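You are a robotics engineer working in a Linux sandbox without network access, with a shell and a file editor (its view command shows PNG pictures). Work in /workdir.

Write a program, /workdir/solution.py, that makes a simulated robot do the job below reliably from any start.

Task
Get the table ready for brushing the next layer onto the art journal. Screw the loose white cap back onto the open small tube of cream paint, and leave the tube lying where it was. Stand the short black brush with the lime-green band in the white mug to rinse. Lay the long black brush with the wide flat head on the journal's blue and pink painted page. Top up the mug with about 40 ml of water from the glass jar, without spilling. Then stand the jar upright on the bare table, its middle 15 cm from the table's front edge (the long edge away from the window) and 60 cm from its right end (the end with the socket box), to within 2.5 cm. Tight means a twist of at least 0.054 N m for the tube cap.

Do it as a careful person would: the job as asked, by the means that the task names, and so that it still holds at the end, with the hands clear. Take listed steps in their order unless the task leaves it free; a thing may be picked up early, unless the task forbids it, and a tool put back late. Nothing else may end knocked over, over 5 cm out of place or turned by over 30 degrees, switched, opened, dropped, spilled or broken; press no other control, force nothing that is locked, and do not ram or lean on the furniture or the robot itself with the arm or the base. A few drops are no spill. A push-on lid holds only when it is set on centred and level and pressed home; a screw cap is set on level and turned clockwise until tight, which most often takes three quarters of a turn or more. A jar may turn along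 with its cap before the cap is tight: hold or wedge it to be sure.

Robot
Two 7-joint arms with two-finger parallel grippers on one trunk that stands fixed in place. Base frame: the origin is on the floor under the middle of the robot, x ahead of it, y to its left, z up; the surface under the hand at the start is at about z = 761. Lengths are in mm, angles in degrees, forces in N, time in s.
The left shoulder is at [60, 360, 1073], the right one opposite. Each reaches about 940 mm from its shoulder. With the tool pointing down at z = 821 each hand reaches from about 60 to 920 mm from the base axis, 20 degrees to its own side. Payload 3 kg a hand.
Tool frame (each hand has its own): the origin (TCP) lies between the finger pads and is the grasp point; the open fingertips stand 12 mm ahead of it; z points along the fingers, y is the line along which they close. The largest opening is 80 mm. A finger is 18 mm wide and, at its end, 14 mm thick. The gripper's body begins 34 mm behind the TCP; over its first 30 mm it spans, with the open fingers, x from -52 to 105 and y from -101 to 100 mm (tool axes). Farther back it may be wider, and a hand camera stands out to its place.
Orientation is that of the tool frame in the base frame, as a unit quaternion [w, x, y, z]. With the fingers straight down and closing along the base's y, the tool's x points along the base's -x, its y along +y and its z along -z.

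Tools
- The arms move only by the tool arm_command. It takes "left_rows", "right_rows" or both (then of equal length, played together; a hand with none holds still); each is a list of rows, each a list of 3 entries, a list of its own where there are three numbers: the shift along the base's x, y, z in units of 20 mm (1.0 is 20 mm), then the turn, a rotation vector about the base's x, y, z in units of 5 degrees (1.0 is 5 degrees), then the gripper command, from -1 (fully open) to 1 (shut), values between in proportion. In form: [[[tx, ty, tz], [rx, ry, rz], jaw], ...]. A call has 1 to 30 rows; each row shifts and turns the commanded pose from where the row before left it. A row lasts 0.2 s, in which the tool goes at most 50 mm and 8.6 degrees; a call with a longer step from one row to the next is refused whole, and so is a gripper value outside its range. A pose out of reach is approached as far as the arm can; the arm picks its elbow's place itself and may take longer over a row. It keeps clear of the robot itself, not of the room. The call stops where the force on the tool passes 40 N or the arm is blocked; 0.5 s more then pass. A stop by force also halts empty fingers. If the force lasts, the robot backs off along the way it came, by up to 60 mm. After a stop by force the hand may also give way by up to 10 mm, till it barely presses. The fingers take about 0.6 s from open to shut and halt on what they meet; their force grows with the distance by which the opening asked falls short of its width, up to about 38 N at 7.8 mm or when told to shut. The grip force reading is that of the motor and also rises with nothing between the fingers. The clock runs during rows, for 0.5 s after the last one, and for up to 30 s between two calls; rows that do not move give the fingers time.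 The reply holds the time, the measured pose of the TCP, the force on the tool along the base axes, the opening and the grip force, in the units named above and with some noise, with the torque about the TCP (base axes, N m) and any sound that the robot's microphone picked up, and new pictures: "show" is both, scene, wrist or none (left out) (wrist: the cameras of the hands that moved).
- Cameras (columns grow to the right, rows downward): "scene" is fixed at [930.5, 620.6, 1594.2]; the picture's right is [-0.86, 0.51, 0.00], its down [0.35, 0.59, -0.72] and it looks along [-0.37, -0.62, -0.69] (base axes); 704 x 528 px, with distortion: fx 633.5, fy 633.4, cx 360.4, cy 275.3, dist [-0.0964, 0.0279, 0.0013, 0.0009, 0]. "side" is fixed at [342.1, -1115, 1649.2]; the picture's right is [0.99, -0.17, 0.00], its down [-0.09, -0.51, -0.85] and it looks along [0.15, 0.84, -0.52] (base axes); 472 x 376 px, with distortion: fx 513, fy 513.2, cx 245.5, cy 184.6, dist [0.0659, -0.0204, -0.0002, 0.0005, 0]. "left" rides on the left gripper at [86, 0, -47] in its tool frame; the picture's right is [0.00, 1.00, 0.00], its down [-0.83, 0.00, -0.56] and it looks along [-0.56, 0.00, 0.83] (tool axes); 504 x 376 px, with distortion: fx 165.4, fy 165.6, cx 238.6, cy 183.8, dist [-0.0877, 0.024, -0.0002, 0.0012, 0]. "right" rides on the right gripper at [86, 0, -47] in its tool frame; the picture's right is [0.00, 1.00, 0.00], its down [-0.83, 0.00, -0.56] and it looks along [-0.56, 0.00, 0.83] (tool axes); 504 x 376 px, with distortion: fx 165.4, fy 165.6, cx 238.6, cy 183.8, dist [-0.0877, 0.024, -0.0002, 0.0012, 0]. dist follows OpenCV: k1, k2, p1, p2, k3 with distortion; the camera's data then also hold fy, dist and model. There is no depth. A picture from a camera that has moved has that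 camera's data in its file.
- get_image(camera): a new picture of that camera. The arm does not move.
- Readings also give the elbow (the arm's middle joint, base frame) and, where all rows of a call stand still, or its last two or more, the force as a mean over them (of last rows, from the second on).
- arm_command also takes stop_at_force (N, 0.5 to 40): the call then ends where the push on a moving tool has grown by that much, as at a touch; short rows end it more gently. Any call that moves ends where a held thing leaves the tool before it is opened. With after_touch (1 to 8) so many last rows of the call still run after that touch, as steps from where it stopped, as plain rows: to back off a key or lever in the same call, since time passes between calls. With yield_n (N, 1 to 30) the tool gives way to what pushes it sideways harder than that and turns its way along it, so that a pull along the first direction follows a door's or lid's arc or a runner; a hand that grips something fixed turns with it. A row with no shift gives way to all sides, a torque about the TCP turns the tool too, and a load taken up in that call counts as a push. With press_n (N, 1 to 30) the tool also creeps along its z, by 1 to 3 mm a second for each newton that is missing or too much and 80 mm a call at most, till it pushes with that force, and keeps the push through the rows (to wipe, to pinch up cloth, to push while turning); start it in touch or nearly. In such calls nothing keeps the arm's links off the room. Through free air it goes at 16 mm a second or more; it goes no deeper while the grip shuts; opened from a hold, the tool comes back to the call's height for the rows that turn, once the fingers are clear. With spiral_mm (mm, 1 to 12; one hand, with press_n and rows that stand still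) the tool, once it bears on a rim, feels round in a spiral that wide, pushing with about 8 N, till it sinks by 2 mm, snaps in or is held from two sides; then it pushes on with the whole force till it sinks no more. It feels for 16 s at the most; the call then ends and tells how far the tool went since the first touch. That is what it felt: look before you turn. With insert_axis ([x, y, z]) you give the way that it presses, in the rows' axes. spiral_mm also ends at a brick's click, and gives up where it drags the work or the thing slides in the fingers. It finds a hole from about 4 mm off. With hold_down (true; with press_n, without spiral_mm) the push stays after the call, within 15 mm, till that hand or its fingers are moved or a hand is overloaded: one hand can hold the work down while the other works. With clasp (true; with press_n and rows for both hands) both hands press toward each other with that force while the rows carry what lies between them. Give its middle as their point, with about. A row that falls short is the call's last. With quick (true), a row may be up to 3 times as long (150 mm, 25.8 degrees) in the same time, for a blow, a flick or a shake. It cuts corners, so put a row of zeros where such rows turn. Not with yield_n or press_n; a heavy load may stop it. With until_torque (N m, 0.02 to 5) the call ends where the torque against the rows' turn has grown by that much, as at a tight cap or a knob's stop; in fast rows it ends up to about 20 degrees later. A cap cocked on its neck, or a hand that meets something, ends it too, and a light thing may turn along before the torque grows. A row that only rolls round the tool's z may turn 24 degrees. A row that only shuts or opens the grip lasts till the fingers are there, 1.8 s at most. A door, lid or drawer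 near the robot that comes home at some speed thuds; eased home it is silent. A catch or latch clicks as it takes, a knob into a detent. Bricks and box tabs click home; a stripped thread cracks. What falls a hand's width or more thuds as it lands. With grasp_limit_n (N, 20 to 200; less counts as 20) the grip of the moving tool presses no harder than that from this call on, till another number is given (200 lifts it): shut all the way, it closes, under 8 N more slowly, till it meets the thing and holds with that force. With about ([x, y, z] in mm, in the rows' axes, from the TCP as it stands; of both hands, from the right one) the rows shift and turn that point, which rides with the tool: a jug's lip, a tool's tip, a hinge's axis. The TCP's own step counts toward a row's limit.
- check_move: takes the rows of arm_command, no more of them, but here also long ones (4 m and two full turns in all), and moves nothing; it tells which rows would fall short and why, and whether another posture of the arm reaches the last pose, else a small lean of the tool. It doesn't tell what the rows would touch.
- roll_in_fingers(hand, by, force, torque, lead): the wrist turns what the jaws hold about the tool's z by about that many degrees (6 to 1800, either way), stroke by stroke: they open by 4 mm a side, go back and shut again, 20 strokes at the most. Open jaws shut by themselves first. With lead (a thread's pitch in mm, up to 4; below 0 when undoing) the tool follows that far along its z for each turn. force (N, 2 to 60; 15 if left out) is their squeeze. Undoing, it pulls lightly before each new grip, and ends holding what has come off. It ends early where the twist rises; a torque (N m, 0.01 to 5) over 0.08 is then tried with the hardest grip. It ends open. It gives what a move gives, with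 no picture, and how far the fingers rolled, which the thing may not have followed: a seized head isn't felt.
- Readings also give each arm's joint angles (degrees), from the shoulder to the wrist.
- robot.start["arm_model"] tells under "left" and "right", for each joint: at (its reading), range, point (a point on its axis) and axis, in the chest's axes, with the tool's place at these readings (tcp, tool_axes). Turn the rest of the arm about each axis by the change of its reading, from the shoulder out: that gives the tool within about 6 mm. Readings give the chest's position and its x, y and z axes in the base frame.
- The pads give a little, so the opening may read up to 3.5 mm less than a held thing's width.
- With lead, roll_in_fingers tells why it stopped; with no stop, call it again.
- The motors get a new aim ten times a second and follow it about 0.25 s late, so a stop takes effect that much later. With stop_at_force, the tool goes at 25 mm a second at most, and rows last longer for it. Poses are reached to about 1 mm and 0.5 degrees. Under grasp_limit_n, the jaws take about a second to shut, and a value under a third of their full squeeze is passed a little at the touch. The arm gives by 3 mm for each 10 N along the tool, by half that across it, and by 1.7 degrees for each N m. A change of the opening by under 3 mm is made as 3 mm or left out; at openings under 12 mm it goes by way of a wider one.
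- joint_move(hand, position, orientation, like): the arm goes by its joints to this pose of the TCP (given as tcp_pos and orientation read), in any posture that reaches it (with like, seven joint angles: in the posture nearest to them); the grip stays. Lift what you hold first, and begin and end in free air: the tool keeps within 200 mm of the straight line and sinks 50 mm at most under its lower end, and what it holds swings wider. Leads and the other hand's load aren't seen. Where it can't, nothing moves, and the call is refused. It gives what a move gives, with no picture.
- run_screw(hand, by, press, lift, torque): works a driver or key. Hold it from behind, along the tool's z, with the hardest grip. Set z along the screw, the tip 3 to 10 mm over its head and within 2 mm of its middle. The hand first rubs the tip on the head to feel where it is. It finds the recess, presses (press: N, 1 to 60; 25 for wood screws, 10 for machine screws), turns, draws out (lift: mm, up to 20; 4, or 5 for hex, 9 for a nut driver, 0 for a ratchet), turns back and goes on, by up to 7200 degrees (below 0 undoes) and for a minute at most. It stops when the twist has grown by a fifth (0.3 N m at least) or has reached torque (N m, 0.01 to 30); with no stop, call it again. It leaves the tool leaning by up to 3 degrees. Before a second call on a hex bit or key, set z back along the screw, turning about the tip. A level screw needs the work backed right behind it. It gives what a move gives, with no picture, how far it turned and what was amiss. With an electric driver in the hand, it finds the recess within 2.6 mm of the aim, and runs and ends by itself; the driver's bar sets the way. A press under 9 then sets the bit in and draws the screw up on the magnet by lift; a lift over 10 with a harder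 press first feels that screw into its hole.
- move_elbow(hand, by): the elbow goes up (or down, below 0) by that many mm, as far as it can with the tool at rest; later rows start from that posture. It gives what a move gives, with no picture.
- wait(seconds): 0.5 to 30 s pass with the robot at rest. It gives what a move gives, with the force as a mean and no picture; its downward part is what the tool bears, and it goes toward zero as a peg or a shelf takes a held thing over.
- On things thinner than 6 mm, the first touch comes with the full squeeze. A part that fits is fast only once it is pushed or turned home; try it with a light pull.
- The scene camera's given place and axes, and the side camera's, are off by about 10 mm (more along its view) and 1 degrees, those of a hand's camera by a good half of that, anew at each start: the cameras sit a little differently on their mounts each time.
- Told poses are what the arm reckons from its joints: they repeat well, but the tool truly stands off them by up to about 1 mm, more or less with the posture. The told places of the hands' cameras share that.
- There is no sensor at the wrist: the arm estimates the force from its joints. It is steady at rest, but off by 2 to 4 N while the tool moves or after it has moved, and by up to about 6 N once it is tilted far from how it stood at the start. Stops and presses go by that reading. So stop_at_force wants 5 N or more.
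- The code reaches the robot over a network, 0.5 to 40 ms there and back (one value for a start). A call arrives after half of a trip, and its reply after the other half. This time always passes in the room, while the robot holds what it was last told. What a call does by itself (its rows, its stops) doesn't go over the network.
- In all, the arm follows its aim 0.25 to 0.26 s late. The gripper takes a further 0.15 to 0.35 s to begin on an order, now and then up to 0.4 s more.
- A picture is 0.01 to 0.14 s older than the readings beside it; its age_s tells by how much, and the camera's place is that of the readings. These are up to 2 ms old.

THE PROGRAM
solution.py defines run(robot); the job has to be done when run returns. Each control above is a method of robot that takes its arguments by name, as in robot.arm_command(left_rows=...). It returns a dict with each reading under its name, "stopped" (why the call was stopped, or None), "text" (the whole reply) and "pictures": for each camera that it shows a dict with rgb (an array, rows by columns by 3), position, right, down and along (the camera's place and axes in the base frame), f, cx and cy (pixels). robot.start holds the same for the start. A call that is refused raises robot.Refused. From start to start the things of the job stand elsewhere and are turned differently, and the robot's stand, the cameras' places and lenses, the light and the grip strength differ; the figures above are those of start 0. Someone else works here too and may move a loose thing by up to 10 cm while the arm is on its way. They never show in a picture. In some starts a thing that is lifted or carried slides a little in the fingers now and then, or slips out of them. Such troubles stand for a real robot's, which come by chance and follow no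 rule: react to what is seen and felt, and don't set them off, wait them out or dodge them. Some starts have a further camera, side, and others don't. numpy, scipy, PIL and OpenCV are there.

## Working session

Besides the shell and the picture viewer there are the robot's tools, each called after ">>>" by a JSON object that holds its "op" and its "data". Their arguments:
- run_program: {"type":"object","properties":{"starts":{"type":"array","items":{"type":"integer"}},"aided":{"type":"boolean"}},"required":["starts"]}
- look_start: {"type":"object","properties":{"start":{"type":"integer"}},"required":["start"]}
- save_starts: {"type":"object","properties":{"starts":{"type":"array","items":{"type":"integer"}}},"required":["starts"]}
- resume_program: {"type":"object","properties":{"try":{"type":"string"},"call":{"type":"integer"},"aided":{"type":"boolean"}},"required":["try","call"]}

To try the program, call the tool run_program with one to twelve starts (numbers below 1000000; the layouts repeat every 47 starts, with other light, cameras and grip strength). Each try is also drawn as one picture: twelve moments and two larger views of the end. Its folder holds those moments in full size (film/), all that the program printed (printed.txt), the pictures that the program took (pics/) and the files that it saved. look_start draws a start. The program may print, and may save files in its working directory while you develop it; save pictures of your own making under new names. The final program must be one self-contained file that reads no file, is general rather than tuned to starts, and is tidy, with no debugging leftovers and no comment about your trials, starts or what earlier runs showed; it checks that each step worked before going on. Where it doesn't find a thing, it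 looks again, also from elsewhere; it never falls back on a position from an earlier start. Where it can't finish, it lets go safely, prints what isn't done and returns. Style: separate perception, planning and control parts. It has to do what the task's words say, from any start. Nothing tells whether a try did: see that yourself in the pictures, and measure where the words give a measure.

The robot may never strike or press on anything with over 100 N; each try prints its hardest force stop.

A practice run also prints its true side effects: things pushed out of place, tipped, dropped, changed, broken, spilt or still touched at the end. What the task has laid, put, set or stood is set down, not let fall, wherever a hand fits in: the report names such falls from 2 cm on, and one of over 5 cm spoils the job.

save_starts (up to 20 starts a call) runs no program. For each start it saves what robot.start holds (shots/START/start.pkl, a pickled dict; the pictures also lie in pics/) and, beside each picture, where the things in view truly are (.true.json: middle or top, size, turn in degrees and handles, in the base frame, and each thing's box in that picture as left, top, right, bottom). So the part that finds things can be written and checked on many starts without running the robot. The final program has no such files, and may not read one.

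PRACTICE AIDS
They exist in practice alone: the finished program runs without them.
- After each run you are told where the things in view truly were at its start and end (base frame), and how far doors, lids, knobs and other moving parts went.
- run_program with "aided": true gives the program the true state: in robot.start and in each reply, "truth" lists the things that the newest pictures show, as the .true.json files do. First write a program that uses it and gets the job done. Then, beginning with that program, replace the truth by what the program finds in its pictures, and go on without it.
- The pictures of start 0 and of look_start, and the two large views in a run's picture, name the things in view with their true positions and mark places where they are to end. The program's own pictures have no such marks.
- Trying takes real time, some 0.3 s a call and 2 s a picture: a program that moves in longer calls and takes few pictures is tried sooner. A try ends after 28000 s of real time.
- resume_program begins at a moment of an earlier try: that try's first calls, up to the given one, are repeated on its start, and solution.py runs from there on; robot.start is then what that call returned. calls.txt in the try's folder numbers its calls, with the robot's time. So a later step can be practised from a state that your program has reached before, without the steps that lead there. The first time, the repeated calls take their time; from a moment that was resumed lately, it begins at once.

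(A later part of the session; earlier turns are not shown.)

```bash
cd /workdir && cat src/p2b.py && cat src/p2c.py
```

```text
# ---- how the things look. A tone weighs the three colours so that the expected contrast comes to about 1.

DARK, PALE, GLASS = np.array([[-0.45, -0.45, 0], [-1.4, 0, 2.8], [-3.0, 0, 5]])
LIME, PINK, BLUE, VIOLET, TAN = np.array([[-0.5, 2, -1.5], [2.0, -4, 2], [-2.5, 0, 2.5], [0, -4, 4.0], [-3.0, 8, -5]])
X_AXIS, Y_AXIS = np.eye(3)[:2]


@dataclass
class Cue:
    """Pairs of points in a thing's frame. The first of each pair shows more of the tone than the second."""
    more: np.ndarray
    less: np.ndarray
    tone: np.ndarray
    weight: float = 1.0


def points_at(x, y, z):
    return np.stack(combinations(*map(np.atleast_1d, (x, y, z))), -1).astype(float)


def border(points, outward, tone, gap, weight=1.0):
    return Cue(points - gap * outward, points + gap * outward, tone, weight)


def flanks(eye, centres, widths, depths, tone, gap, weight=1.0):
    """Both outlines of a rod as the eye sees them; its half width lies along y."""
    outward = unit(np.cross(centres[-1] - centres[0], centres - eye))
    reach = np.sqrt(widths ** 2 * outward[..., 1] ** 2 + depths ** 2 * (1 - outward[..., 1] ** 2))[..., None]
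    more, less = (np.concatenate([centres + outward * offset, centres - outward * offset], -2)
                  for offset in ((reach - gap).clip(0), reach + gap))
    return Cue(more, less, tone, weight)


def drum_outline(eye, radius, height):
    """The outline of an upright cylinder, and the level directions away from it."""
    outward = ring(1, 0, 32)
    facing = ((eye - outward * radius) * outward).sum(-1, keepdims=True) > 0
    return outward * radius + UP * height * ~facing, outward


def cap_cues(eye, gap):
    return [border(*drum_outline(eye, CAP_RADIUS - 0.3, CAP_HEIGHT - 1.5), PALE, gap),
            Cue(ring(9, CAP_HEIGHT), ring(CAP_RADIUS + 12, 6), PALE, 0.5)]


def tube_cues(eye, gap):
    along = np.linspace(-61, 46, 14)
    centres = along[:, None] * [1, 0, np.tan(np.radians(TUBE_SLOPE))] + UP * 10.5
    widths, depths = np.interp(along, [-65, 50], [23, TUBE_RADIUS]), np.interp(along, [-53, 0, 50], [1, 11.5, TUBE_RADIUS])
    stripe = points_at([-25, -10, 5, 20], -10, 0) + np.outer([14, 19, 23, 27], UP)
    return [flanks(eye, centres[:7], widths[:7], depths[:7], PALE, gap), flanks(eye, centres[7:], widths[7:], depths[7:], PALE, gap),
            border(points_at(-65, np.linspace(-20, 20, 7), 1.5), -X_AXIS, PALE, gap),
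            Cue(stripe, stripe * [1, -1, 1], TAN, 0.4)]


def handle_cue(eye, along, radii, height, gap):
    radii = np.interp(along, *radii)
    return flanks(eye, points_at(along, 0, height), radii, radii, DARK, gap, 2.0)


def lime_band_cues(eye, gap, stop, height=4.5):
    """The short brush's handle, from its end up to the stop."""
    band = points_at([-80, -77, -74], 0, height)
    return [handle_cue(eye, np.linspace(-66, stop, 12), ([-87, 15, 42], [2.8, 4.6, 4.2]), height, gap),
            Cue(band, band + X_AXIS * 17, LIME), border(points_at(-70.5, 0, height + 1.5), X_AXIS, LIME, gap, 0.3)]


def short_brush_cues(eye, gap):
    return lime_band_cues(eye, gap, 38) + [border(points_at(42, [-1, 1], 7), X_AXIS, DARK, gap, 0.5),
                                           Cue(points_at(83, [-2, 2], 5), points_at(60, [-1, 1], 6), PINK, 0.5)]


def long_brush_cues(eye, gap):
    along = np.r_[np.linspace(-110, -2, 12), 34, 41, 48]
    head = points_at(109, [-6, -2, 2, 6], 7)
    return [handle_cue(eye, along, ([-115, -10, 53], [3, 5.8, 5]), 6, gap),
            border(points_at([-115, 53], 0, 8), np.outer([-1, 1], X_AXIS), DARK, gap, 0.7),
            Cue(np.vstack([head, head]), np.vstack([head - X_AXIS * 16, head + X_AXIS * 17]), DARK)]


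def mug_cues(eye, gap):
    outward = ring(1, 0, 40)
    return [Cue(ring(MUG_BORE - gap, MUG_HEIGHT, 40), ring(MUG_BORE + min(gap, 2), MUG_HEIGHT, 40), DARK, 2.0),
            Cue(outward * 26 + UP * MUG_HEIGHT, ring(MUG_BORE + 2, MUG_HEIGHT, 40), DARK)]


def jar_cues(eye, gap):
    radii, rim = np.full(6, JAR_RADIUS), JAR_LIP[0] + 1.5
    base = turn(UP, yaw_of(eye[..., 0, :]))[..., None, :, :] @ heading(np.linspace(-60, 60, 12))[..., None]
    return [flanks(eye, points_at(0, 0, np.linspace(12, 48, 6)), radii, radii, DARK * 2, gap),
            border(base[..., 0] * JAR_RADIUS + UP * 5, base[..., 0], DARK * 2, gap, 0.6),
            Cue(np.vstack([ring(rim, JAR_HEIGHT - 0.5)] * 2),
                np.vstack([ring(rim + side * (1.5 + gap), JAR_HEIGHT - 0.5) for side in (-1, 1)]), GLASS, 1.5)]


def page_cues(eye, gap):
    along, top = np.linspace(-95, 95, 20), PAGE_HEIGHT
    sides, ends = points_at(along, [-PAGE_WIDTH / 2, PAGE_WIDTH / 2], top), points_at([-PAGE_LENGTH / 2, PAGE_LENGTH / 2], np.linspace(-70, 70, 15), top)
    return [border(sides, np.sign(sides * Y_AXIS), GLASS * 0.6, gap), border(ends, np.sign(ends * X_AXIS), GLASS * 0.6, gap),
            Cue(points_at(along, [-64, 64], top), points_at(along, [-6, 6], top), BLUE)]


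@dataclass
class Looks:
    """How a thing is searched for: as a patch of one tone in a top view at some height, then by its cues."""
    cues: object
    tone: np.ndarray
    height: float
    length: float
    width: float
    surround: float
    ahead: float = 0.0
    aside: float = 0.0
    least: float = 0.4

    @property
    def round(self):
        return self.length == self.width

    def outside(self, offsets, yaw):
        """How far points lie outside the patch, given their offsets from its middle."""
        local = np.abs(np.abs(offsets @ turn(UP, yaw)[:2, :2]) - [0, self.aside])
        return np.linalg.norm(local, axis=-1) - self.width / 2 if self.round else (local - [self.length / 2, self.width / 2]).max(-1)


LOOKS = {"page": Looks(page_cues, BLUE, PAGE_HEIGHT, PAGE_LENGTH, 22, 16, aside=63),
         "mug": Looks(mug_cues, DARK, MUG_HEIGHT, 76, 76, 5),
         "jar": Looks(jar_cues, DARK, 20, 68, 68, 14),
         "tube": Looks(tube_cues, PALE, 12, 118, 39, 10, -5),
         "cap": Looks(cap_cues, PALE, 15, 34, 34, 10),
         "short brush": Looks(short_brush_cues, DARK, 4.5, 112, 7, 6, -14),
         "long brush": Looks(long_brush_cues, DARK, 6, 168, 9, 6, -31)}


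# ---- finding things

def evidence(views, cues, frames, spread=0.0):
    """How well the views bear out the cues in each of the frames, from -1 to 1, and the share of them that is seen."""
    total = weight = seen = 0.0
    for view in views:
        eye = carried(np.linalg.inv(frames), view.centre[None])
        pixel = float(np.linalg.norm(eye, axis=-1).mean()) / view.matrix[0, 0]
        parts = cues(eye, max(spread, 1.1 * pixel))
        pairs = [np.stack(np.broadcast_arrays(carried(frames, cue.more), carried(frames, cue.less))) for cue in parts]
        more, less = view.colours(np.concatenate(pairs, -2))
        counts = [pair.shape[-2] for pair in pairs]
        support = np.tanh(((more - less) * np.repeat([cue.tone for cue in parts], counts, 0)).sum(-1))
        shares = np.isfinite(support) * np.repeat([cue.weight / count for cue, count in zip(parts, counts)], counts)
        total = total + (np.nan_to_num(support) * shares).sum(-1) / pixel ** 2
        weight = weight + shares.sum(-1) / pixel ** 2
        seen = np.maximum(seen, shares.sum(-1) / sum(cue.weight for cue in parts))
    return total / np.maximum(weight, 1e-9) * np.minimum(1, seen / 0.4), seen


def climb(score, start, scales, steps):
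    """Pattern search for the best parameters, by ever smaller steps; score takes parameter sets and the step."""
    best = np.array(start, float)
    moves = np.stack(combinations(*[[0.0, -scale, scale] if scale else [0.0] for scale in scales]), -1)
    for step in steps:
        for _ in range(4):
            choice = int(np.argmax(score(best + moves * step, step)))
            best = best + moves[choice] * step
            if not choice:
                break
    return best


def top_view(views, grid, z, tone):
    """The tone that most views show on a level plane, each view taken against its own surroundings."""
    points = grid.points(z)
    layers = np.array([np.where(view.sharpness(points) > 0.14, view.colours(points) @ tone, np.nan) for view in views], np.float32)
    coarse = [blurred(layer[::6, ::6], 10 / grid.step) for layer in layers]
    layers -= [cv2.resize(np.nan_to_num(layer, nan=np.nan_to_num(layer).sum() / max(np.isfinite(layer).sum(), 1)), grid.shape[::-1])
               for layer in coarse]
    return median_of(layers)


def median_of(layers):
    """The median along the first axis, leaving out what is not a number."""
    ordered, count = np.sort(layers, 0), np.isfinite(layers).sum(0)[None]
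    return sum(np.take_along_axis(ordered, index.clip(0), 0)[0] for index in ((count - 1) // 2, count // 2)) / 2


def likely_spots(views, looks, grid, floor, count):
    """The places and turns at which the thing's patch stands out most in the top view."""
    image = np.nan_to_num(top_view(views, grid, floor + looks.height, looks.tone)).clip(-1.2, 1.2)
    reach = int((np.hypot(looks.length / 2, looks.width / 2 + looks.aside) + looks.surround) / grid.step) + 1
    offsets = np.moveaxis(np.mgrid[-reach:reach + 1, -reach:reach + 1], 0, -1) * grid.step
    yaws, responses = [0.0] if looks.round else np.arange(0, 180, min(8, 35 * looks.width / looks.length + 1.5)), []
    for yaw in yaws:
        inner, outer = ((0.5 - (looks.outside(offsets, yaw) - margin) / grid.step).clip(0, 1) for margin in (0, looks.surround))
        kernel = inner / inner.sum() - (outer - inner) / (outer - inner).sum()
        responses.append(cv2.filter2D(image, -1, kernel, borderType=cv2.BORDER_CONSTANT))
    best, turns, places, spots = np.max(responses, 0), np.argmax(responses, 0), grid.points(0)[..., :2], []
    for _ in range(count):
        cell = np.unravel_index(best.argmax(), best.shape)
        yaw = yaws[turns[cell]]
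        spots += [Spot(*(places[cell] - looks.ahead * heading(way)[:2]), wrap(way)) for way in [yaw, yaw + 180][:2 - looks.round]]
        offsets = places - places[cell]
        best[(looks.outside(offsets, yaw) < 5) | (np.linalg.norm(offsets, axis=-1) < 15)] = -np.inf
    return spots


def resting_frames(name, places, page):
    """Frames of a thing at places given as x, y and yaw. It may lie on the journal, and a brush may lean on it."""
    frames = pose(places * [1, 1, 0] + UP * TABLE, turn(UP, places[:, 2]))
    if page is None or name in ("page", "mug", "jar"):
        return frames
    along = np.linspace(-0.5, 0.5, 21) * BRUSH_LENGTH.get(name, 0.0)
    over = on_page(page, carried(frames.mean(0), np.outer(along, X_AXIS)), -2)
    if over[10] or not over.any():
        return shifted(frames, UP * PAGE_HEIGHT * over[10])
    edge = along[over][np.abs(along[over]).argmin()]
    slope = PAGE_HEIGHT / (edge + np.sign(edge) * along[-1])
    return frames @ pose(UP * abs(slope) * along[-1], turn(-Y_AXIS, np.degrees(slope)))


def fitted(views, name, spot, page, steps=(3.0, 1.5, 0.7, 0.3)):
    """The spot near the given one that the views bear out best, and how well they do."""
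    looks = LOOKS[name]

    def score(places, spread):
        return evidence(views, looks.cues, resting_frames(name, places, page), spread)[0]

    best = climb(score, [spot.x, spot.y, spot.yaw], [1, 1, 0 if looks.round else np.degrees(2 / looks.length)], steps)
    return Spot(*map(float, best)), float(score(best[None], 0.0)[0])


def search(views, name, grid, page, count=8):
    """The best fit of the thing anywhere on the grid, and how good it is."""
    looks = LOOKS[name]
    floors = [TABLE] if page is None or name in ("page", "mug", "jar") else [TABLE, TABLE + PAGE_HEIGHT]
    spots = [spot for floor in floors for spot in likely_spots(views, looks, grid, floor, count)]
    rough = sorted((fitted(views, name, spot, page, (4.0,)) for spot in spots), key=lambda fit: -fit[1])
    return sorted((fitted(views, name, spot, page) for spot, _ in rough[:4]), key=lambda fit: -fit[1])


def likeness(colours, tint, tolerance):
    """From 1 for colours of this tint, however bright, down to 0 for others."""
    return np.exp(-((colours - colours[..., 1:2] - tint) ** 2).sum(-1) / tolerance ** 2)


def table_edge(views, inside, yaws, length, reach):
    """The first straight line, going from a point towards one of the yaws, at which the wood ends. Gives a spot on it."""
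    depths, outward = np.arange(0.0, reach, 2), heading(yaws)[:, None, None]
    points = inside + depths[:, None, None] * outward + np.linspace(-0.5, 0.5, 24)[:, None] * length * heading(yaws + 90)[:, None, None]
    layers = []
    for view in views:
        wood, inner, outer = (view.colours(points + offset * outward) for offset in (-14, -2.5, 2.5))
        step = likeness(wood, WOOD_TINT, 0.15) * np.tanh(1.5 * np.linalg.norm(inner - outer, axis=-1))
        layers.append(np.where(view.sharpness(points) > 0.14, step, np.nan))
    strength = ndimage.gaussian_filter1d(np.nan_to_num(median_of(np.array(layers))).mean(-1), 1.5, 1)
    if strength.max() < 0.1:
        return None
    first = np.argmax(strength.max(0) > 0.5 * strength.max())
    way, depth = np.unravel_index(strength[:, :first + 12].argmax(), (len(yaws), len(depths[:first + 12])))
    return Spot(*(inside + depths[depth] * heading(yaws[way]))[:2], yaws[way])


def find_jar_goal(views, page):
    front = table_edge(views, page.point(TABLE - 1) * [1, 0, 1] - X_AXIS * 150, 180 + np.arange(-8, 8.1, 0.5), 600, 450)
    if front is None:
        return None
    end = table_edge(views, front.point(TABLE - 1, -JAR_FROM_FRONT) + heading(front.yaw + 90) * 350, np.array([front.yaw + 90]), 220, 700)
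    return end and Spot(*end.point(0.0, -JAR_FROM_RIGHT)[:2])


def handle_direction(views, mug):
    """The side on which the views show a thin grey loop beside the mug."""
    loop = np.array([[48, 54, 61, 65, 67, 68, 67, 64, 60, 54], [0.0] * 10, [80, 80, 76, 70, 63, 55, 48, 40, 32, 27]]).T
    yaws = np.arange(-180.0, 180, 3)
    points, ridges = carried(pose(mug.point(TABLE), turn(UP, yaws)), loop), []
    for view in views:
        across = 8.5 * unit(np.cross(np.gradient(points, axis=1), points - view.centre))
        middle, left, right = (view.colours(points + side * across) for side in (0, -1, 1))
        ridge = np.linalg.norm(2 * middle - left - right, axis=-1) - np.linalg.norm(left - right, axis=-1)
        greyer = np.minimum((middle - left) @ VIOLET, (middle - right) @ VIOLET)
        support = likeness(middle, MUG_TINT, 0.1) * (np.tanh(3 * ridge) + np.tanh(3 * greyer))
        sight = points[..., None, :] + np.arange(0, 150, 6)[:, None] * unit(view.centre - points)[..., None, :] - mug.point(TABLE)
        hidden = ((np.linalg.norm(sight[..., :2], axis=-1) < MUG_RADIUS + 3) & (sight[..., 2] < MUG_HEIGHT + 3)).any(-1)
        ridges.append(np.where(hidden, np.nan, support * view.sharpness(points) ** 2))
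    ridges = np.concatenate(ridges, 1)
    score = np.nansum(ridges - np.nanmedian(ridges), 1) / np.sqrt(np.isfinite(ridges).sum(1) + 4)
    return float(yaws[ndimage.gaussian_filter1d(score, 0.8, mode="wrap").argmax()])


def height_map(views, hidden):
    """For each cell of the table, the height at which the views agree best on its colour.

    The hidden point sets are blanked out of the views.
    """
    views = [copy.copy(view) for view in views]
    for view in views:
        view.image = cv2.GaussianBlur(view.image, (0, 0), 0.6)
        for points in hidden:
            view.blank(points, 2)

    def layers(z):
        points = CLUTTER_GRID.points(TABLE + z)
        return np.array([np.where(view.sharpness(points)[..., None] > 0.16, view.colours(points), np.nan) for view in views])

    def discord(colours):
        return np.nansum(np.minimum(np.linalg.norm(colours - median_of(colours), axis=-1), 0.4), 0)

    ground = layers(0)
    exposures = median_of((ground - median_of(ground)).reshape(len(views), -1, 3).transpose(1, 0, 2))[:, None, None]
    ground -= exposures
    heights, gains = np.arange(0.0, 100, 6), []
    for z in heights:
        raised = layers(z) - exposures + 0 * ground
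        gain = (discord(ground + 0 * raised) - discord(raised)) / (np.isfinite(raised[..., 0]).sum(0) + 1)
        gain -= 0.25 * np.nan_to_num(likeness(median_of(raised), WOOD_TINT, 0.15)) * (z > 0)
        gains.append(cv2.GaussianBlur(gain.astype(np.float32), (0, 0), 1.8) - 0.0009 * z - 0.008 * (z > 0))
    best = heights[np.argmax(gains, 0)].astype(np.float32)
    return cv2.morphologyEx(cv2.medianBlur(best, 5), cv2.MORPH_OPEN, np.ones((3, 3))), 0
```

```bash
cd /workdir && cat src/p4_control.py
```

```text
# ======================================================================================
# Control
# ======================================================================================

SURVEY_HEIGHT = 245.0
SURVEY = {"left": [(410, 250, 0, -20, 0), (560, 110, -45, -12, 0), (650, 350, -20, -12, 0), (740, 110, 35, -10, 0),
                   (800, 200, 20, 25, 180)],
          "right": [(400, -190, 0, -22, 0), (400, -450, -80, -10, 0), (640, -330, -20, -12, 0), (570, -70, 45, -12, 0),
                    (760, -90, 70, -5, 0), (800, -260, 0, 25, 180)]}
SECOND_SURVEY = {"left": [(380, 420, -30, -15, 0), (400, 60, -20, -25, 0), (620, 230, 40, -20, 0), (760, 300, -40, 0, 0),
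                          (790, 50, -15, 20, 180)],
                 "right": [(380, -330, 30, -15, 0), (520, -520, -20, -20, 0), (560, -200, -30, -20, 0), (740, -420, 40, 0, 0),
                           (800, -130, 15, 20, 180)]}
ATTEMPTS, TRIES = 10, 5
GENTLE_GRIP, FULL_GRIP = 20, 200
POUR_TOLERANCE = 9.0


class Mishap(Exception):
    """Something went otherwise than planned; the step may be tried again."""


class Refusal(Mishap):
    """The robot did not accept a call, and nothing has moved."""


@dataclass
class Load:
    """What a hand holds: its name, its width and where it sits in the hand."""
    name: str
    width: float
    held: np.ndarray = None


class Hand:
    """One arm with its gripper and camera."""

    def __init__(self, robot, readings, side):
        self.robot, self.readings, self.side = robot, readings, side
        chest = pose(readings["chest position"], np.transpose(readings["chest axes"]))
        self.arm = Arm(readings["arm_model"][side], chest, side)
        self.jaw = -1.0
        self.load = None
        self.parked = False

    def reading(self, name):
        return np.asarray(self.readings[f"{self.side}_{name}"], float)

    @property
    def pose(self):
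        return pose(self.reading("tcp_pos"), Rotation.from_quat(np.roll(self.reading("orientation"), -1)).as_matrix())

    @property
    def posture(self):
        return np.radians(self.reading("joint angles"))

    @property
    def width(self):
        return float(self.reading("grip_width"))

    def call(self, control, **arguments):
        try:
            reply = getattr(self.robot, control)(**arguments)
        except self.robot.Refused as refusal:
            raise Refusal(f"{control} was refused: {refusal}") from refusal
        self.readings.update(reply)
        self.check_load(reply["stopped"] or "")
        return reply

    def check_load(self, stopped=""):
        if self.load and (self.width < 0.6 * self.load.width - 1 or "left the tool" in stopped and self.side in stopped):
            name, self.load = self.load.name, None
            raise Mishap(f"the {name} slipped out of the fingers")

    def command(self, rows, **options):
        return self.call("arm_command", **{f"{self.side}_rows": rows}, **options)["stopped"]

    def stay(self, count, **options):
        return self.command([[[0, 0, 0], [0, 0, 0], self.jaw]] * count, **options)

    def play(self, poses, **options):
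        """Goes through the poses, one in each row; gives the reason if it was stopped."""
        self.parked = False
        poses = np.array([self.pose, *poses])
        rows = [[(shift / 20).tolist(), (spin / 5).tolist(), self.jaw] for shift, spin in zip(*difference(poses[:-1], poses[1:]))]
        for first in range(0, len(rows), 30):
            stopped = self.command(rows[first:first + 30], **options)
            if stopped:
                return stopped
        return None

    def glide(self, *goals, shift=45.0, spin=8.0):
        """Goes along straight lines through the goals, by at most this shift and spin in a row."""
        stopped = self.play(eased_steps([self.pose, *goals], shift, spin))
        miss, twist = map(np.linalg.norm, difference(self.pose, goals[-1]))
        if stopped or miss > 12 or twist > 5:
            raise Mishap(stopped or f"the {self.side} hand fell short of its goal")

    def feel(self, goal, slow, force=6.0):
        """Goes to the goal, slowly for the last part, and stops at a touch. Gives the distance that was left."""
        shift = difference(self.pose, goal)[0]
        stages = [(shifted(goal, -unit(shift) * slow), 5.0)] if np.linalg.norm(shift) > slow + 3 else []
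        for stage, step in stages + [(goal, 1.5)]:
            if self.play(eased_steps([self.pose, stage], step, 2.0), stop_at_force=force):
                break
        return float(difference(self.pose, goal)[0] @ unit(shift))

    def move_joints(self, goal, posture=None):
        self.parked = False
        posture = self.arm.postures(goal[None])[0][0] if posture is None else posture
        stopped = self.call("joint_move", hand=self.side, position=goal[:3, 3].tolist(), like=np.degrees(posture).tolist(),
                            orientation=np.roll(Rotation.from_matrix(goal[:3, :3]).as_quat(), 1).tolist())["stopped"]
        if stopped:
            raise Mishap(stopped)

    def swing(self, goal, posture=None):
        """Goes by the joints to a pose at travel height; where there is no direct way, by the parking pose."""
        try:
            self.move_joints(goal, posture)
        except Refusal:
            self.move_joints(parking_pose(self.arm))
            self.move_joints(goal, posture)

    def open(self, width):
        self.load, self.jaw = None, float(np.clip(1 - width / 40, -1, 1))
        self.stay(3)

    def shut(self, limit=GENTLE_GRIP):
        self.jaw = 1.0
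        if self.stay(3, grasp_limit_n=limit):
            self.stay(3)

    def rise(self):
        """Goes up clear of all things, straight or else away from the shoulder, then to travel height."""
        for slant in (0.0, 0.4):
            here = self.pose
            if here[2, 3] < TABLE + TRAVEL_HEIGHT - 20:
                outward = heading(yaw_of(here[:3, 3] - self.arm.shoulder))
                clear = shifted(here, (UP + slant * outward) * max(0.0, TABLE + 220 - here[2, 3]))
                self.play(eased_steps([here, clear, overhead(self.arm, clear, TABLE + TRAVEL_HEIGHT)], 45.0, 8.0))
            if self.pose[2, 3] > TABLE + TRAVEL_HEIGHT - 60:
                return
        raise Mishap(f"the {self.side} hand could not rise")

    def park(self):
        if not self.parked:
            self.rise()
            self.swing(parking_pose(self.arm))
            self.parked = True

    def picture(self):
        self.call("wait", seconds=0.5)
        return self.robot.get_image(camera=self.side)["pictures"][self.side]


class Job:
    """The steps of the task. Each checks its result, and can be begun anew after a mishap."""

    def __init__(self, robot):
        readings = dict(robot.start)
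        self.hands = {side: Hand(robot, readings, side) for side in SIDES}
        self.arms = {side: hand.arm for side, hand in self.hands.items()}
        self.scene = Scene()
        self.sight = Sight(self.scene)
        self.tube_home = None
        self.first_volume = None

    def persist(self, step):
        """Tries a step until it is done; after a mishap all is put down and the table is surveyed again."""
        for attempt in range(ATTEMPTS):
            try:
                if attempt or not self.scene.things:
                    self.put_all_down()
                    self.survey()
                step()
                return True
            except Mishap as mishap:
                print(f"trouble: {mishap}")
        return False

    def finish(self):
        """Leaves both hands empty and clear of the table."""
        for _ in range(TRIES):
            try:
                self.put_all_down()
                for hand in self.hands.values():
                    hand.park()
                return
            except Mishap as mishap:
                print(f"trouble: {mishap}")

    def put_all_down(self):
        ways = {"cap": self.put_cap_down, "tube": self.put_tube_home, "jar": self.put_jar_at_goal,
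                "short brush": self.lay_brush_aside, "long brush": self.lay_brush_aside}
        for hand in (self.hands["right"], self.hands["left"]):
            if hand.load:
                ways[hand.load.name](hand)

    # ---- looking and getting there

    def look(self, hand):
        picture = hand.picture()
        return self.sight.view(hand.side, picture, hand.pose, hand.width)

    def survey(self):
        views = []
        for tour in (SURVEY, SECOND_SURVEY):
            for side, stops in tour.items():
                views += self.look_around(self.hands[side], stops)
            missing = self.sight.take_in(views)
            if not missing:
                return
        raise Mishap("not found: " + ", ".join(missing))

    def look_around(self, hand, stops):
        self.make_way_for(hand)
        views = []
        for x, y, yaw, pitch, roll in stops:
            goal = pose([x, y, TABLE + SURVEY_HEIGHT], tool_axes(yaw, pitch, roll))
            if not views or roll:
                hand.rise()
                hand.swing(overhead(hand.arm, goal, TABLE + TRAVEL_HEIGHT))
            if not views:
                hand.open(80)
            hand.glide(goal)
            views.append(self.look(hand))
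        return views

    def make_way_for(self, hand):
        for other in self.hands.values():
            if other is not hand and not other.load:
                other.park()

    def enter(self, route, name):
        """Brings the route's hand to the first pose of the route, in the planned posture."""
        if route is None:
            raise Mishap(f"there is no safe way for the {name}")
        hand = self.hands[route.side]
        self.make_way_for(hand)
        hand.rise()
        hand.swing(route.poses["entry"], route.postures["entry"])
        return hand

    def close_in(self, name, plan):
        """Comes down to just over a thing, looking on the way; plans anew if something has been moved.

        Gives the hand, the route and the shift and turn by which the thing was found off its planned place.
        """
        for _ in range(TRIES):
            planned, route = dict(self.scene.things), plan()
            hand, views = self.enter(route, name), []
            if not hand.load:
                hand.open(route.opening)
            for stage in [stage for stage in ("entry", "above", "near") if stage in route.poses]:
                if views:
                    hand.glide(route.poses[stage])
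                views.append(self.look(hand))
                if not self.sight.follow(name, views):
                    raise Mishap(f"the {name} is no longer where it was")
                if any(spot.differs(planned[other]) for other, spot in self.scene.things.items()):
                    break
            else:
                return hand, route, displacement(name, planned[name], self.scene.things[name])
        raise Mishap(f"the {name} could not be approached")

    def fetch(self, name, plan, least, most):
        """Takes a round thing or the tube, checks its width and lifts it; gives the hand and its route."""
        hand, route, correction = self.close_in(name, plan)
        near, final, lifted = (correction @ route.poses[stage] for stage in ("near", "final", "lifted"))
        hand.glide(near, between(near, final, 0.2), shift=15.0)
        if hand.feel(final, slow=6) > 3:
            hand.glide(near, shift=15.0)
            raise Mishap(f"the fingers met something on the way to the {name}")
        hand.shut()
        width = hand.width
        if not least < width < most:
            hand.open(route.opening)
            hand.glide(near, shift=15.0)
            raise Mishap(f"the fingers closed to {width:.0f} mm on the {name}")
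        if name == "jar":
            hand.shut(FULL_GRIP)
        spot, hand.load = self.scene.things.pop(name), Load(name, width, route.notes.get("held"))
        if name == "tube" and self.tube_home is None:
            self.tube_home = spot
        hand.glide(lifted, shift=10.0)
        return hand, route

    def confirm(self, name, hand, expected, reach, views):
        """Checks that a thing that has been let go is seen where it should be."""
        self.scene.things[name] = expected
        if not self.sight.follow(name, views) or self.scene.things[name].distance(expected) > reach:
            raise Mishap(f"the {name} is not where it was put")

    # ---- the cap

    def cap_tube(self):
        scene, turner, holder = self.scene, self.hands["right"], self.hands["left"]
        if scene.capped:
            if scene.things["tube"].differs(self.tube_home, 12, 10):
                self.shift_tube_home()
            return
        if self.tube_home is not None and plan_tube_grip(holder.arm, scene) is None:
            self.shift_tube_home()
        _, route = self.fetch("cap", lambda: plan_cap_grip(turner.arm, scene), 30, 38)
        turner.glide(route.poses["waiting"], shift=25.0)
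        _, route = self.fetch("tube", lambda: plan_tube_grip(holder.arm, scene), 30, 46)
        turner.check_load()
        holder.glide(*(route.poses[stage] for stage in ("turned", "tipped", "shown")), shift=20.0, spin=5.0)
        self.look(holder)
        self.screw_on(turner, holder, self.set_cap_on_neck(turner, holder))
        self.put_tube_home(holder)

    def set_cap_on_neck(self, turner, holder):
        """Looks at the neck from three sides and lowers the cap onto it; gives the neck's tip."""
        guess = carried(holder.pose, NECK_IN_HAND[None])[0]
        stops, views = neck_viewpoints(guess), []
        turner.glide(shifted(turner.pose, UP * (stops[0, 2, 3] + 25 - turner.pose[2, 3])), shifted(stops[0], UP * 25), shift=30.0)
        for stop in stops:
            turner.glide(stop)
            views.append(self.look(turner))
        holder.check_load()
        neck, cap = self.sight.neck(views, guess), self.sight.held_cap(views[-1])
        if neck is None or cap is None:
            raise Mishap("the neck or the cap cannot be made out")
        touching = pose(neck - CAPPING_AXES @ cap, CAPPING_AXES)
        turner.glide(shifted(touching, UP * 16), shifted(touching, UP * 7), shift=12.0)
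        gap = turner.feel(shifted(touching, -UP * 12), slow=19)
        print("  dbg cap", np.round(cap, 1), np.round(neck - guess, 1), round(gap, 1))
        turner.stay(5, press_n=6)
        return neck

    def screw_on(self, turner, holder, neck):
        cap, height, turner.load = turner.load, turner.pose[2, 3], None
        reply = turner.call("roll_in_fingers", hand=turner.side, by=720, force=20, torque=CAP_TORQUE, lead=CAP_LEAD)
        print("  dbg roll", reply["fingers rolled"], round(height - turner.pose[2, 3], 1), reply["stopped"])
        if "torque" not in (reply["stopped"] or "") or reply["fingers rolled"] < 250:
            turner.call("roll_in_fingers", hand=turner.side, by=-720, force=20, lead=-CAP_LEAD)
            turner.shut()
            turner.load = cap
            turner.glide(shifted(turner.pose, UP * 30), shift=5.0)
            raise Mishap("the cap did not run down its thread")
        self.scene.capped = True
        turner.open(70)
        turner.glide(shifted(turner.pose, UP * 40))
        self.look(turner)
        holder.check_load()

    def put_cap_down(self, hand):
        waiting = waiting_pose(self.scene)
        height = max(hand.pose[2, 3] + 30, waiting[2, 3])
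        hand.glide(shifted(hand.pose, UP * 30), shifted(waiting, UP * (height - waiting[2, 3])), waiting, shift=25.0)
        hand.feel(shifted(waiting, UP * (TABLE + CAP_GRIP_HEIGHT - waiting[2, 3])), slow=10)
        hand.open(56)
        hand.glide(waiting)

    def shift_tube_home(self):
        self.put_tube_home(self.fetch("tube", lambda: plan_tube_shift(self.arms, self.scene, self.tube_home), 30, 46)[0])

    def put_tube_home(self, hand):
        self.make_way_for(hand)
        route = plan_tube_return(hand.arm, self.scene, hand.pose, hand.posture, hand.load.held, self.tube_home)
        if route is None:
            raise Mishap("there is no safe way to lay the tube down")
        hand.glide(*(route.poses[stage] for stage in ("tipped", "turned", "near")), shift=20.0, spin=5.0)
        hand.feel(shifted(route.poses["final"], -UP * 2), slow=16)
        hand.open(66)
        hand.glide(route.poses["near"], shift=20.0)
        hand.glide(shifted(route.poses["near"], UP * 60))
        self.confirm("tube", hand, self.tube_home, 12, [self.look(hand)])

    # ---- the brushes

    def fetch_brush(self, name, plan):
        """Takes a lying brush. A slanting pinch may only turn it towards the fingers; then it is pinched again."""
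        for _ in range(TRIES):
            hand, route, _ = self.close_in(name, plan)
            (grip,), (held,), (to_journal,) = brush_grip(self.scene, name, route.notes["shape"][None])
            self.reach_beside_brush(hand, grip, to_journal)
            height = hand.pose[2, 3]
            hand.shut()
            print("  dbg", name, route.side, route.notes["shape"], "w", hand.width, "rise", round(hand.pose[2, 3] - height, 1))
            if 2.5 < hand.width < 20 and hand.pose[2, 3] - height < 1.5:
                hand.load = Load(name, hand.width, held)
                del self.scene.things[name]
                hand.glide(shifted(hand.pose, UP * 40), shift=12.0)
                return hand
            hand.open(route.opening)
            hand.glide(route.poses["near"], route.poses["above"], shift=20.0)
            self.sight.follow(name, [self.look(hand)])
        raise Mishap(f"the fingers did not get hold of the {name}")

    @staticmethod
    def reach_beside_brush(hand, grip, to_journal):
        """Lowers the fingertips till they touch; close to the journal, they feel for the gap beside it."""
        for remaining in range(TRIES if to_journal.any() else 0, -1, -1):
            hand.glide(shifted(grip, UP * 22), shifted(grip, UP * 16), shift=12.0)
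            gap = hand.feel(shifted(grip, -UP * 4), slow=20, force=5.0) - 4
            print("  dbg gap", round(gap, 1), to_journal.round(1))
            if gap < 3 or not remaining:
                return
            grip = shifted(grip, to_journal * (-1.3 if gap > 7 else 0.9))
            hand.glide(shifted(hand.pose, UP * 10))

    def lay_brush(self, hand, route, correction):
        name = hand.load.name
        near, final = correction @ route.poses["near"], correction @ route.poses["final"]
        hand.glide(near)
        hand.feel(final, slow=14)
        hand.open(route.opening)
        hand.glide(near, shift=20.0)
        hand.glide(shifted(near, UP * 80))
        laid = correction @ frame_of(Spot(*route.notes["middle"][:2], route.notes["yaw"]))
        self.confirm(name, hand, Spot(*laid[:2, 3], yaw_of(laid[:3, 0])), 30, [self.look(hand)])

    def lay_brush_aside(self, hand):
        route = plan_laying_aside(hand.arm, self.scene, hand.load.name, hand.load.held)
        self.enter(route, hand.load.name).glide(route.poses["above"])
        self.lay_brush(hand, route, np.eye(4))

    def stand_short_brush(self):
        scene = self.scene
        if scene.standing_brush is not None:
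            return
        sides = rate_leaning_sides(self.arms, scene)
        if plan_short_brush_grip(self.arms, scene, sides) is None:
            self.lay_brush_aside(self.fetch_brush("short brush", lambda: plan_any_brush_grip(self.arms, scene, "short brush")))
        hand = self.fetch_brush("short brush", lambda: plan_short_brush_grip(self.arms, scene, sides))
        _, route, correction = self.close_in("mug", lambda: plan_standing(hand.arm, scene, hand.load.held, sides))
        near, final, clear, away = (correction @ route.poses[stage] for stage in ("near", "final", "clear", "away"))
        hand.glide(near)
        gap = hand.feel(final, slow=8)
        print("  dbg stand", route.notes["azimuth"], route.notes["lean"], round(gap, 1), hand.width)
        if gap > 15:
            hand.glide(near, shift=15.0)
            raise Mishap("the short brush did not go down into the mug")
        hand.open(route.opening)
        hand.glide(clear, shift=8.0)
        views = [self.look(hand)]
        hand.glide(away)
        scene.standing_brush = self.sight.standing_brush(views + [self.look(hand)])
        if scene.standing_brush is None:
            raise Mishap("the short brush is not seen in the mug")

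    def lay_long_brush(self):
        scene = self.scene
        hand = self.fetch_brush("long brush", lambda: plan_long_brush_grip(self.arms, scene))
        _, route, correction = self.close_in("page", lambda: plan_laying_on_page(hand.arm, scene, hand.load.held))
        self.lay_brush(hand, route, correction)
        route = plan_head_touch(self.arms, scene)
        if route:
            hand = self.enter(route, "long brush")
            hand.open(0)
            hand.glide(route.poses["above"], route.poses["near"])
            print("  dbg touch", round(hand.feel(route.poses["final"], slow=20, force=5.0), 1))
            hand.glide(route.poses["above"], shift=20.0)
            self.confirm("long brush", hand, scene.things["long brush"], 25, [self.look(hand)])

    # ---- the water

    def pour_and_set_jar(self):
        scene = self.scene
        if plan_pouring(self.arms, scene) is None:
            self.put_jar_at_goal(self.fetch("jar", lambda: plan_jar_fetching(self.arms, scene), 55, 68)[0])
        hand, route = self.fetch("jar", lambda: plan_pouring(self.arms, scene), 64, 76)
        mug = scene.things["mug"]
        views = [self.look(hand)]
        for _ in range(3):
            self.sight.follow("mug", views)
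            if scene.things["mug"].distance(mug) > 20:
                raise Mishap("the mug has been moved")
            hand.glide(displacement("mug", mug, scene.things["mug"]) @ route.poses["beside"], shift=18.0, spin=4.0)
            views = [self.look(hand)]
            volume = self.water_in_hand(hand, views[0])
            self.first_volume = self.first_volume or volume
            owed = POUR_ML - (self.first_volume - volume)
            print("  dbg owed", round(owed, 1), round(volume, 1), route.side, route.notes["p"], route.notes["aside"], route.notes["lift"])
            if owed < POUR_TOLERANCE:
                break
            self.pour(hand, route, mug, volume, owed)
        self.put_jar_at_goal(hand)

    def water_in_hand(self, hand, view):
        hand.load.held = self.sight.held_jar(view, hand.load.held)
        return self.sight.water_volume(view, hand.load.held)

    def pour(self, hand, route, planned_mug, volume, amount):
        """Tips the jar to just short of its brim, checks the mug and the grip once more, and pours briskly."""
        def holding(tilts, **where):
            return tipped_jar(self.scene, route.notes["direction"], np.array(tilts), hand.load.held, route.notes["aside"], **where)

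        tilts = pouring_tilts(volume, amount)
        hand.glide(holding(LEANING_TILT, **LEANING), shift=12.0, spin=3.0)
        view = self.look(hand)
        if not self.sight.follow("mug", [view]) or self.scene.things["mug"].distance(planned_mug) > 20:
            raise Mishap("the mug has been moved")
        hand.glide(*holding(np.linspace(LEANING_TILT, tilts[0], 3)[1:]), shift=10.0, spin=2.5)
        hand.load.held = self.sight.held_jar(self.look(hand), hand.load.held)
        stopped = hand.play(holding(tilts[1:]))
        self.look(hand)
        hand.glide(*holding(np.linspace(tilts[0], LEANING_TILT, 3)[:2]), holding(LEANING_TILT, **LEANING), shift=12.0, spin=4.0)
        if stopped:
            raise Mishap(stopped)

    def put_jar_at_goal(self, hand):
        scene = self.scene
        route = plan_jar_setting(hand.arm, scene, hand.pose, hand.posture, hand.load.held, scene.jar_goal)
        if route is None:
            raise Mishap("there is no safe way to set the jar down")
        hand.glide(*(route.poses[stage] for stage in ("level", "midway", "above")), shift=20.0, spin=4.0)
        final = route.poses["final"] @ np.linalg.inv(hand.load.held) @ self.sight.held_jar(self.look(hand), hand.load.held)
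        hand.glide(shifted(final, UP * 20), shift=12.0, spin=4.0)
        hand.feel(shifted(final, -UP * 8), slow=18, force=5.0)
        hand.open(80)
        hand.glide(route.poses["clear"], shift=12.0)
        views = [self.look(hand)]
        hand.glide(route.poses["away"])
        self.confirm("jar", hand, scene.jar_goal, 12, views + [self.look(hand)])


def run(robot):
    job = Job(robot)
    steps = {"screw the cap onto the tube": job.cap_tube,
             "stand the short brush in the mug": job.stand_short_brush,
             "lay the long brush on the page": job.lay_long_brush,
             "top up the mug and stand the jar in its place": job.pour_and_set_jar}
    undone = list(itertools.dropwhile(lambda task: job.persist(steps[task]), steps))
    job.finish()
    print("not done: " + "; ".join(undone) if undone else "all done")
```

```bash
cd /workdir && cat dev/pv.py dev/stub.py dev/truthscene.py dev/hooks.py tmp/lg.py tmp/ed.py tmp/t5.py
```

```text
import sys,pickle,os,time,glob,warnings
os.environ['OMP_NUM_THREADS']='1'; os.environ['OPENBLAS_NUM_THREADS']='1'
sys.path.insert(0,'/workdir/tmp')
from lg import looks,calls,rundir,index,sheet
from mont import mont
__name__='pv'; sys.modules.setdefault('pv',sys.modules.get('pv'))
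for f in ['p1_geometry.py']+sorted(os.path.basename(x) for x in glob.glob('/workdir/src/p2?.py')):
    exec(compile(open('/workdir/src/'+f).read(),f,'exec'))
exec(compile(open('/workdir/src/p3_planning.py').read(),'p3','exec')); exec(open('/workdir/dev/truthscene.py').read())
np.set_printoptions(linewidth=220,suppress=True,precision=2)
RUNS=['15_5','17_11','17_16','17_30','23_47','23_49','23_54','23_56','23_60','23_66']
class Set:
    def __init__(s,run,fresh=False):
        s.run=run; s.L=looks(run); s.cams={'left':Camera(),'right':Camera()}
        f=f'/workdir/tmp/cal_{run}.pkl'
        if os.path.exists(f) and not fresh:
            d=pickle.load(open(f,'rb')); s.table=d['table']
            for k in s.cams: s.cams[k].mount,s.cams[k].cast=d[k]
        else:
            V=[s.view(i) for i in range(11)]; calibrate(V); balance_colours(V); s.table=761
            pickle.dump({'table':s.table}|{k:(c.mount,c.cast) for k,c in s.cams.items()},open(f,'wb'))
        s.log=calls(run)
    def view(s,i):
        l=s.L[i]; return View(s.cams[l['side']],l['pic'],l['pose'],l['width'])
    def survey(s): return [s.view(i) for i in range(11)]
    def truth(s,i):
        T={}
        for c,n,k,r in s.log:
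            if c>s.L[i]['call']: break
            for t in r.get('truth') or []:
                n=t['name']
                if n=='tube cap' and not(33<max(t['size'])<40 and min(t['size'])>17 and sorted(t['size'])[1]>33): continue
                T[n]=t
        return T
    def spots(s,i=10): return spots_from_truth(list(s.truth(i).values()))
    def where(s,*names): return [i for i,l in enumerate(s.L) if all(n in l['where'] for n in names)]
def show(x): return np.ascontiguousarray(np.nan_to_num(np.exp(x[...,:3])-12).clip(0,255).astype(np.uint8)[...,::-1])
def bgr(v): return np.ascontiguousarray((np.exp(v.raw)-12).clip(0,255).astype(np.uint8)[...,::-1])
def top(x): return np.ascontiguousarray(x[::-1,::-1])
def heat(x,lo,hi): return cv2.applyColorMap((np.nan_to_num((x-lo)/(hi-lo)).clip(0,1)*255).astype(np.uint8),cv2.COLORMAP_TURBO)
def crop(v,points,size=200,margin=1.25,draw=()):
    uv=v.project(np.asarray(points,float).reshape(-1,3)); uv=uv[np.isfinite(uv[:,0])]
    if not len(uv): return np.zeros((size,size,3),np.uint8)
    c=(uv.max(0)+uv.min(0))/2; h=min(260,max(8,np.ptp(uv,axis=0).max()/2*margin)); k=size/2/h
    M=np.array([[k,0,size/2-k*c[0]],[0,k,size/2-k*c[1]]]); im=cv2.warpAffine(bgr(v),M,(size,size),flags=cv2.INTER_CUBIC)
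    for pts,col in draw:
        for p in v.project(np.asarray(pts,float).reshape(-1,3)):
            if np.isfinite(p[0]) and abs(p).max()<2000: cv2.circle(im,tuple(np.rint((M@[*p,1])).astype(int).tolist()),1,col,-1)
    return im
M1='/workdir/tmp/m1.png'
class Sight:
    def __init__(s,scene): s.scene=scene; s.n=0
    def view(s,side,pic,pose_,width): return pic
    def take_in(s,views):
        sc=truth_scene(list(TRUTH.values())); me=s.scene
        if me.jar_goal is None: me.clutter,me.jar_goal=sc.clutter,sc.jar_goal
        me.things=sc.things
        if me.capped: me.things.pop('cap',None)
        me.standing_brush=s.standing_brush(views)
        if me.standing_brush is not None: me.things.pop('short brush')
        return []
    def follow(s,name,views):
        for n,sp in spots_from_truth(list(TRUTH.values())).items():
            if n in s.scene.things: s.scene.things[n]=sp
        return True
    def held_cap(s,view):
        r=carried(np.linalg.inv(JOB[0].hands['right'].pose),np.array([TRUTH['cap']['centre']]))[0]; return r+[0,0,9]
    def neck(s,views,guess):
        t=TRUTH['small cream paint tube']; return np.array(t['centre'])+UP*66
    def standing_brush(s,views):
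        t=TRUTH['lime-banded brush']
        if t['centre'][2]<820: return None
        a=heading(t['yaw'])*np.cos(np.radians(t['tilt']))-UP*np.sin(np.radians(t['tilt']))
        return np.array(t['centre'])+np.array([[92.],[-82]])*a
    def held_jar(s,view,held): return held
    def water_volume(s,view,held):
        s.n+=1; return 199. if s.n==1 else 159.
def spots_from_truth(T):
    S={}
    for t in T:
        n=t['name']; c=t.get('centre')
        if n=='small cream paint tube': S['tube']=Spot(c[0],c[1],t['yaw']+90)
        elif n=='tube cap' and 33<t['size'][0]<40 and t['size'][2]<25: S['cap']=Spot(c[0],c[1])
        elif n in('lime-banded brush','wide flat brush'):
            p=np.array(c)+heading(t['yaw'])*(5.5 if 'lime' in n else 8); S['short brush' if 'lime' in n else 'long brush']=Spot(p[0],p[1],t['yaw'])
        elif n=='rinsing mug':
            p=np.array(c)-heading(t['yaw']+90)*16.5; S['mug']=Spot(p[0],p[1],t['yaw']+90)
        elif n=='water jar': S['jar']=Spot(c[0],c[1])
        elif n=='art journal': S['page']=Spot(c[0],c[1],t['yaw']+90)
    return S
def truth_clutter(dx,dy):
    r=Relief(Scene()); o=np.array([dx,dy,0.])
    r.add_rod(np.array([640,-375,55.])+o,np.array([845,-367,55.])+o,27)
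    for a,b in (([610,278,15],[780,300,36]),([610,340,15],[780,340,36]),([745,258,36],[880,255,15])): r.add_rod(np.array(a)+o,np.array(b)+o,26)
    r.add_rod(np.array([645,210,22.])+o,np.array([695,210,22.])+o,22)
    return r.height[::2,::2].copy()
def truth_scene(T):
    S=spots_from_truth(T); dx,dy=round((S['page'].x-667)/50)*50,round((S['page'].y-122)/50)*50
    S.setdefault('cap',Spot(400+dx,40+dy)); S.setdefault('tube',Spot(430+dx,180+dy))
    return Scene(S,truth_clutter(dx,dy),jar_goal=Spot(365+dx,-150+dy))


# ---- development hooks
import pickle,sys,time,traceback
TRUTH={}; LOOKS=[]; JOB=[]; NCALL=[0]; LOG=[]
WATCH=('small cream paint tube','lime-banded brush','wide flat brush','rinsing mug','water jar','art journal','cap')
class Spy:
    def __init__(s,robot):
        s.r=robot; s.start=robot.start; s.Refused=robot.Refused; s.note(robot.start)
    def note(s,r):
        for t in r.get('truth') or []:
            n=t['name']
            if n=='tube cap': n='cap' if 33<max(t['size'])<40 and min(t['size'])>17 and sorted(t['size'])[1]>33 else 'othercap'
            o=TRUTH.get(n)
            if o and n in WATCH and JOB and np.linalg.norm(np.subtract(o['centre'],t['centre']))>12:
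                d=[np.round(h.pose[:3,3]-o['centre']) for h in JOB[0].hands.values()]
                if all(np.linalg.norm(x)>30 or h.jaw<1 for x,h in zip(d,JOB[0].hands.values())) and all(h.jaw<1 for h in JOB[0].hands.values()): print('  MOVED',n,o['centre'],o['yaw'],'->',t['centre'],t['yaw'],'call',NCALL[0],'hands',*d)
            TRUTH[n]=t
    def __getattr__(s,n):
        f=getattr(s.r,n)
        def g(**k):
            NCALL[0]+=1; r=f(**k); s.note(r)
            LOG.append((NCALL[0],n,k,{a:b for a,b in r.items() if a not in('pictures',)}))
            for l in r['text'].split('\n'):
                if any(w in l for w in('sound','hear','thud','click','crack')): print('  SOUND',NCALL[0],l[:150])
            if r.get('stopped') and 'stop_at_force' not in k: print('  STOP',NCALL[0],n,r['stopped'])
            if n=='get_image':
                fr=sys._getframe(); names=[]
                while fr: names.append(fr.f_code.co_name); fr=fr.f_back
                names=[x for x in names if x not in('g','picture','look','<listcomp>','<lambda>')]
                h=JOB[0].hands.get(k['camera'])
                LOOKS.append(dict(call=NCALL[0],side=k['camera'],pic=r['pictures'][k['camera']],truth=r.get('truth'),where=names[:names.index('run')][::-1] if 'run' in names else names,
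                    poses={a:b.pose for a,b in JOB[0].hands.items()},pose=h.pose if h else None,width=h.width if h else None,t=JOB[0].hands['left'].readings['t'],things=dict((a,(b.x,b.y,b.yaw)) for a,b in JOB[0].scene.things.items())))
            return r
        return g
_init=Job.__init__
def _i(self,robot): _init(self,robot); JOB.append(self)
Job.__init__=_i
_run=run
def run(robot):
    t0=time.process_time()
    try: _run(Spy(robot))
    except Exception: traceback.print_exc(limit=-3,file=sys.stdout)
    finally:
        pickle.dump(LOOKS,open('looks.pkl','wb')); pickle.dump(LOG,open('log.pkl','wb')); print('cpu',round(time.process_time()-t0))
import pickle,sys,glob,numpy as np
sys.path.insert(0,'/workdir/tmp')
from mont import mont
def rundir(n):
    n=str(n).split('_'); return glob.glob(f'/workdir/runs/{int(n[0]):03d}_'+(f'start{n[1]}' if len(n)>1 else '*'))[0]
def looks(n): return pickle.load(open(rundir(n)+'/looks.pkl','rb'))
def calls(n): return pickle.load(open(rundir(n)+'/log.pkl','rb'))
def log(n,a=0,b=9999,side='left',thing=None):
    for c,name,k,r in calls(n):
        if a<=c<=b and name not in('get_image','wait'):
            t=[(x['centre'],x['yaw'],x['tilt']) for x in r.get('truth') or [] if thing and thing in x['name'] and 'tilt' in x and 'bristles' not in x['name']]
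            print(c,name[:5],r.get('t'),r.get(side+'_tcp_pos'),'w',r.get(side+'_grip_width'),r.get(side+'_grip_force'),'F',r.get(side+'_ft_force'),(r.get('stopped') or '')[:30],*t)
def track(n,thing):
    o=None
    for c,name,k,r in calls(n):
        for x in r.get('truth') or []:
            if x['name']==thing:
                s=(x['centre'],x['yaw'],x['tilt'])
                if s!=o: print(c,name[:5],r.get('t'),*s)
                o=s
def index(n):
    print(' '.join(f"{i}:{l['call']}{l['side'][0]}-{l['where'][-1][:9]}" for i,l in enumerate(looks(n))))
def sheet(n,sel,cols=3,scale=1,crop=None,out='/workdir/tmp/m1.png'):
    L=looks(n); L=[L[i] for i in sel] if not callable(sel) else [l for l in L if sel(l)]
    mont([np.ascontiguousarray(l['pic']['rgb'][:,:,::-1]) for l in L],cols,out,scale,crop,[f"{l['call']} {l['side'][0]} {l['where'][-1]}" for l in L])
from scipy.spatial.transform import Rotation as Rot
def inhand(n,side,thing,a=0,b=9999):
    for c,name,k,r in calls(n):
        if a<=c<=b and name not in('get_image',):
            for x in r.get('truth') or []:
                if x['name']==thing:
                    R=Rot.from_quat(np.roll(r[side+'_orientation'],-1)).as_matrix(); p=np.array(r[side+'_tcp_pos'])
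                    print(c,name[:5],r['t'],p,'in hand',(R.T@(np.array(x['centre'])-p)).round(1),'tilt',x['tilt'],'yaw',x['yaw'],'w',r[side+'_grip_width'],'F',r[side+'_ft_force'],'T',r[side+'_wrist_torque'])
import sys
def sub(f,a,b,count=1):
    s=open(f).read()
    assert s.count(a)>=1,('missing',a[:70])
    assert count!=1 or s.count(a)==1,('ambiguous',a[:70])
    open(f,'w').write(s.replace(a,b))
def block(f,start,end,new):
    s=open(f).read(); assert s.count(start)==1,('start',start,s.count(start)); i=s.index(start); j=s.index(end,i+1) if end else len(s)
    open(f,'w').write(s[:i]+new+s[j:])
G,V,P,C=['/workdir/src/'+n for n in('p1_geometry.py','p2_perception.py','p3_planning.py','p4_control.py')]
import sys; sys.path.insert(0,'/workdir/dev')
from pv import *
names=sys.argv[1].split(',') if len(sys.argv)>1 and sys.argv[1]!='all' else list(LOOKS)
def err(f,t,name):
    d=(f.point(0.)-t.point(0.))@turn(UP,0 if LOOKS[name].round else t.yaw); a=0 if LOOKS[name].round else wrap(f.yaw-t.yaw)
    if name=='page': a=(a+90)%180-90
    return '%.1f,%.1f,%.1f'%(d[0],d[1],a)
if __name__=='__main__':
  G=Grid(290,1080,-560,560,2.0)
  for r in (sys.argv[2:] or RUNS):
    S=Set(r); V=S.survey(); T=S.spots(); out=[]; t0=time.time()
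    for n in names:
        F=search(V,n,G,T['page']); f,s=F[0]; o=[b for a,b in F if a.distance(f)>15 or abs(wrap(a.yaw-f.yaw))>30 and n!='page']
        out.append('%s %.2f/%.2f [%s]'%(n[:4],s,o[0] if o else 0,err(f,T[n],n)))
    print(r,*out,round(time.time()-t0),flush=True)
```

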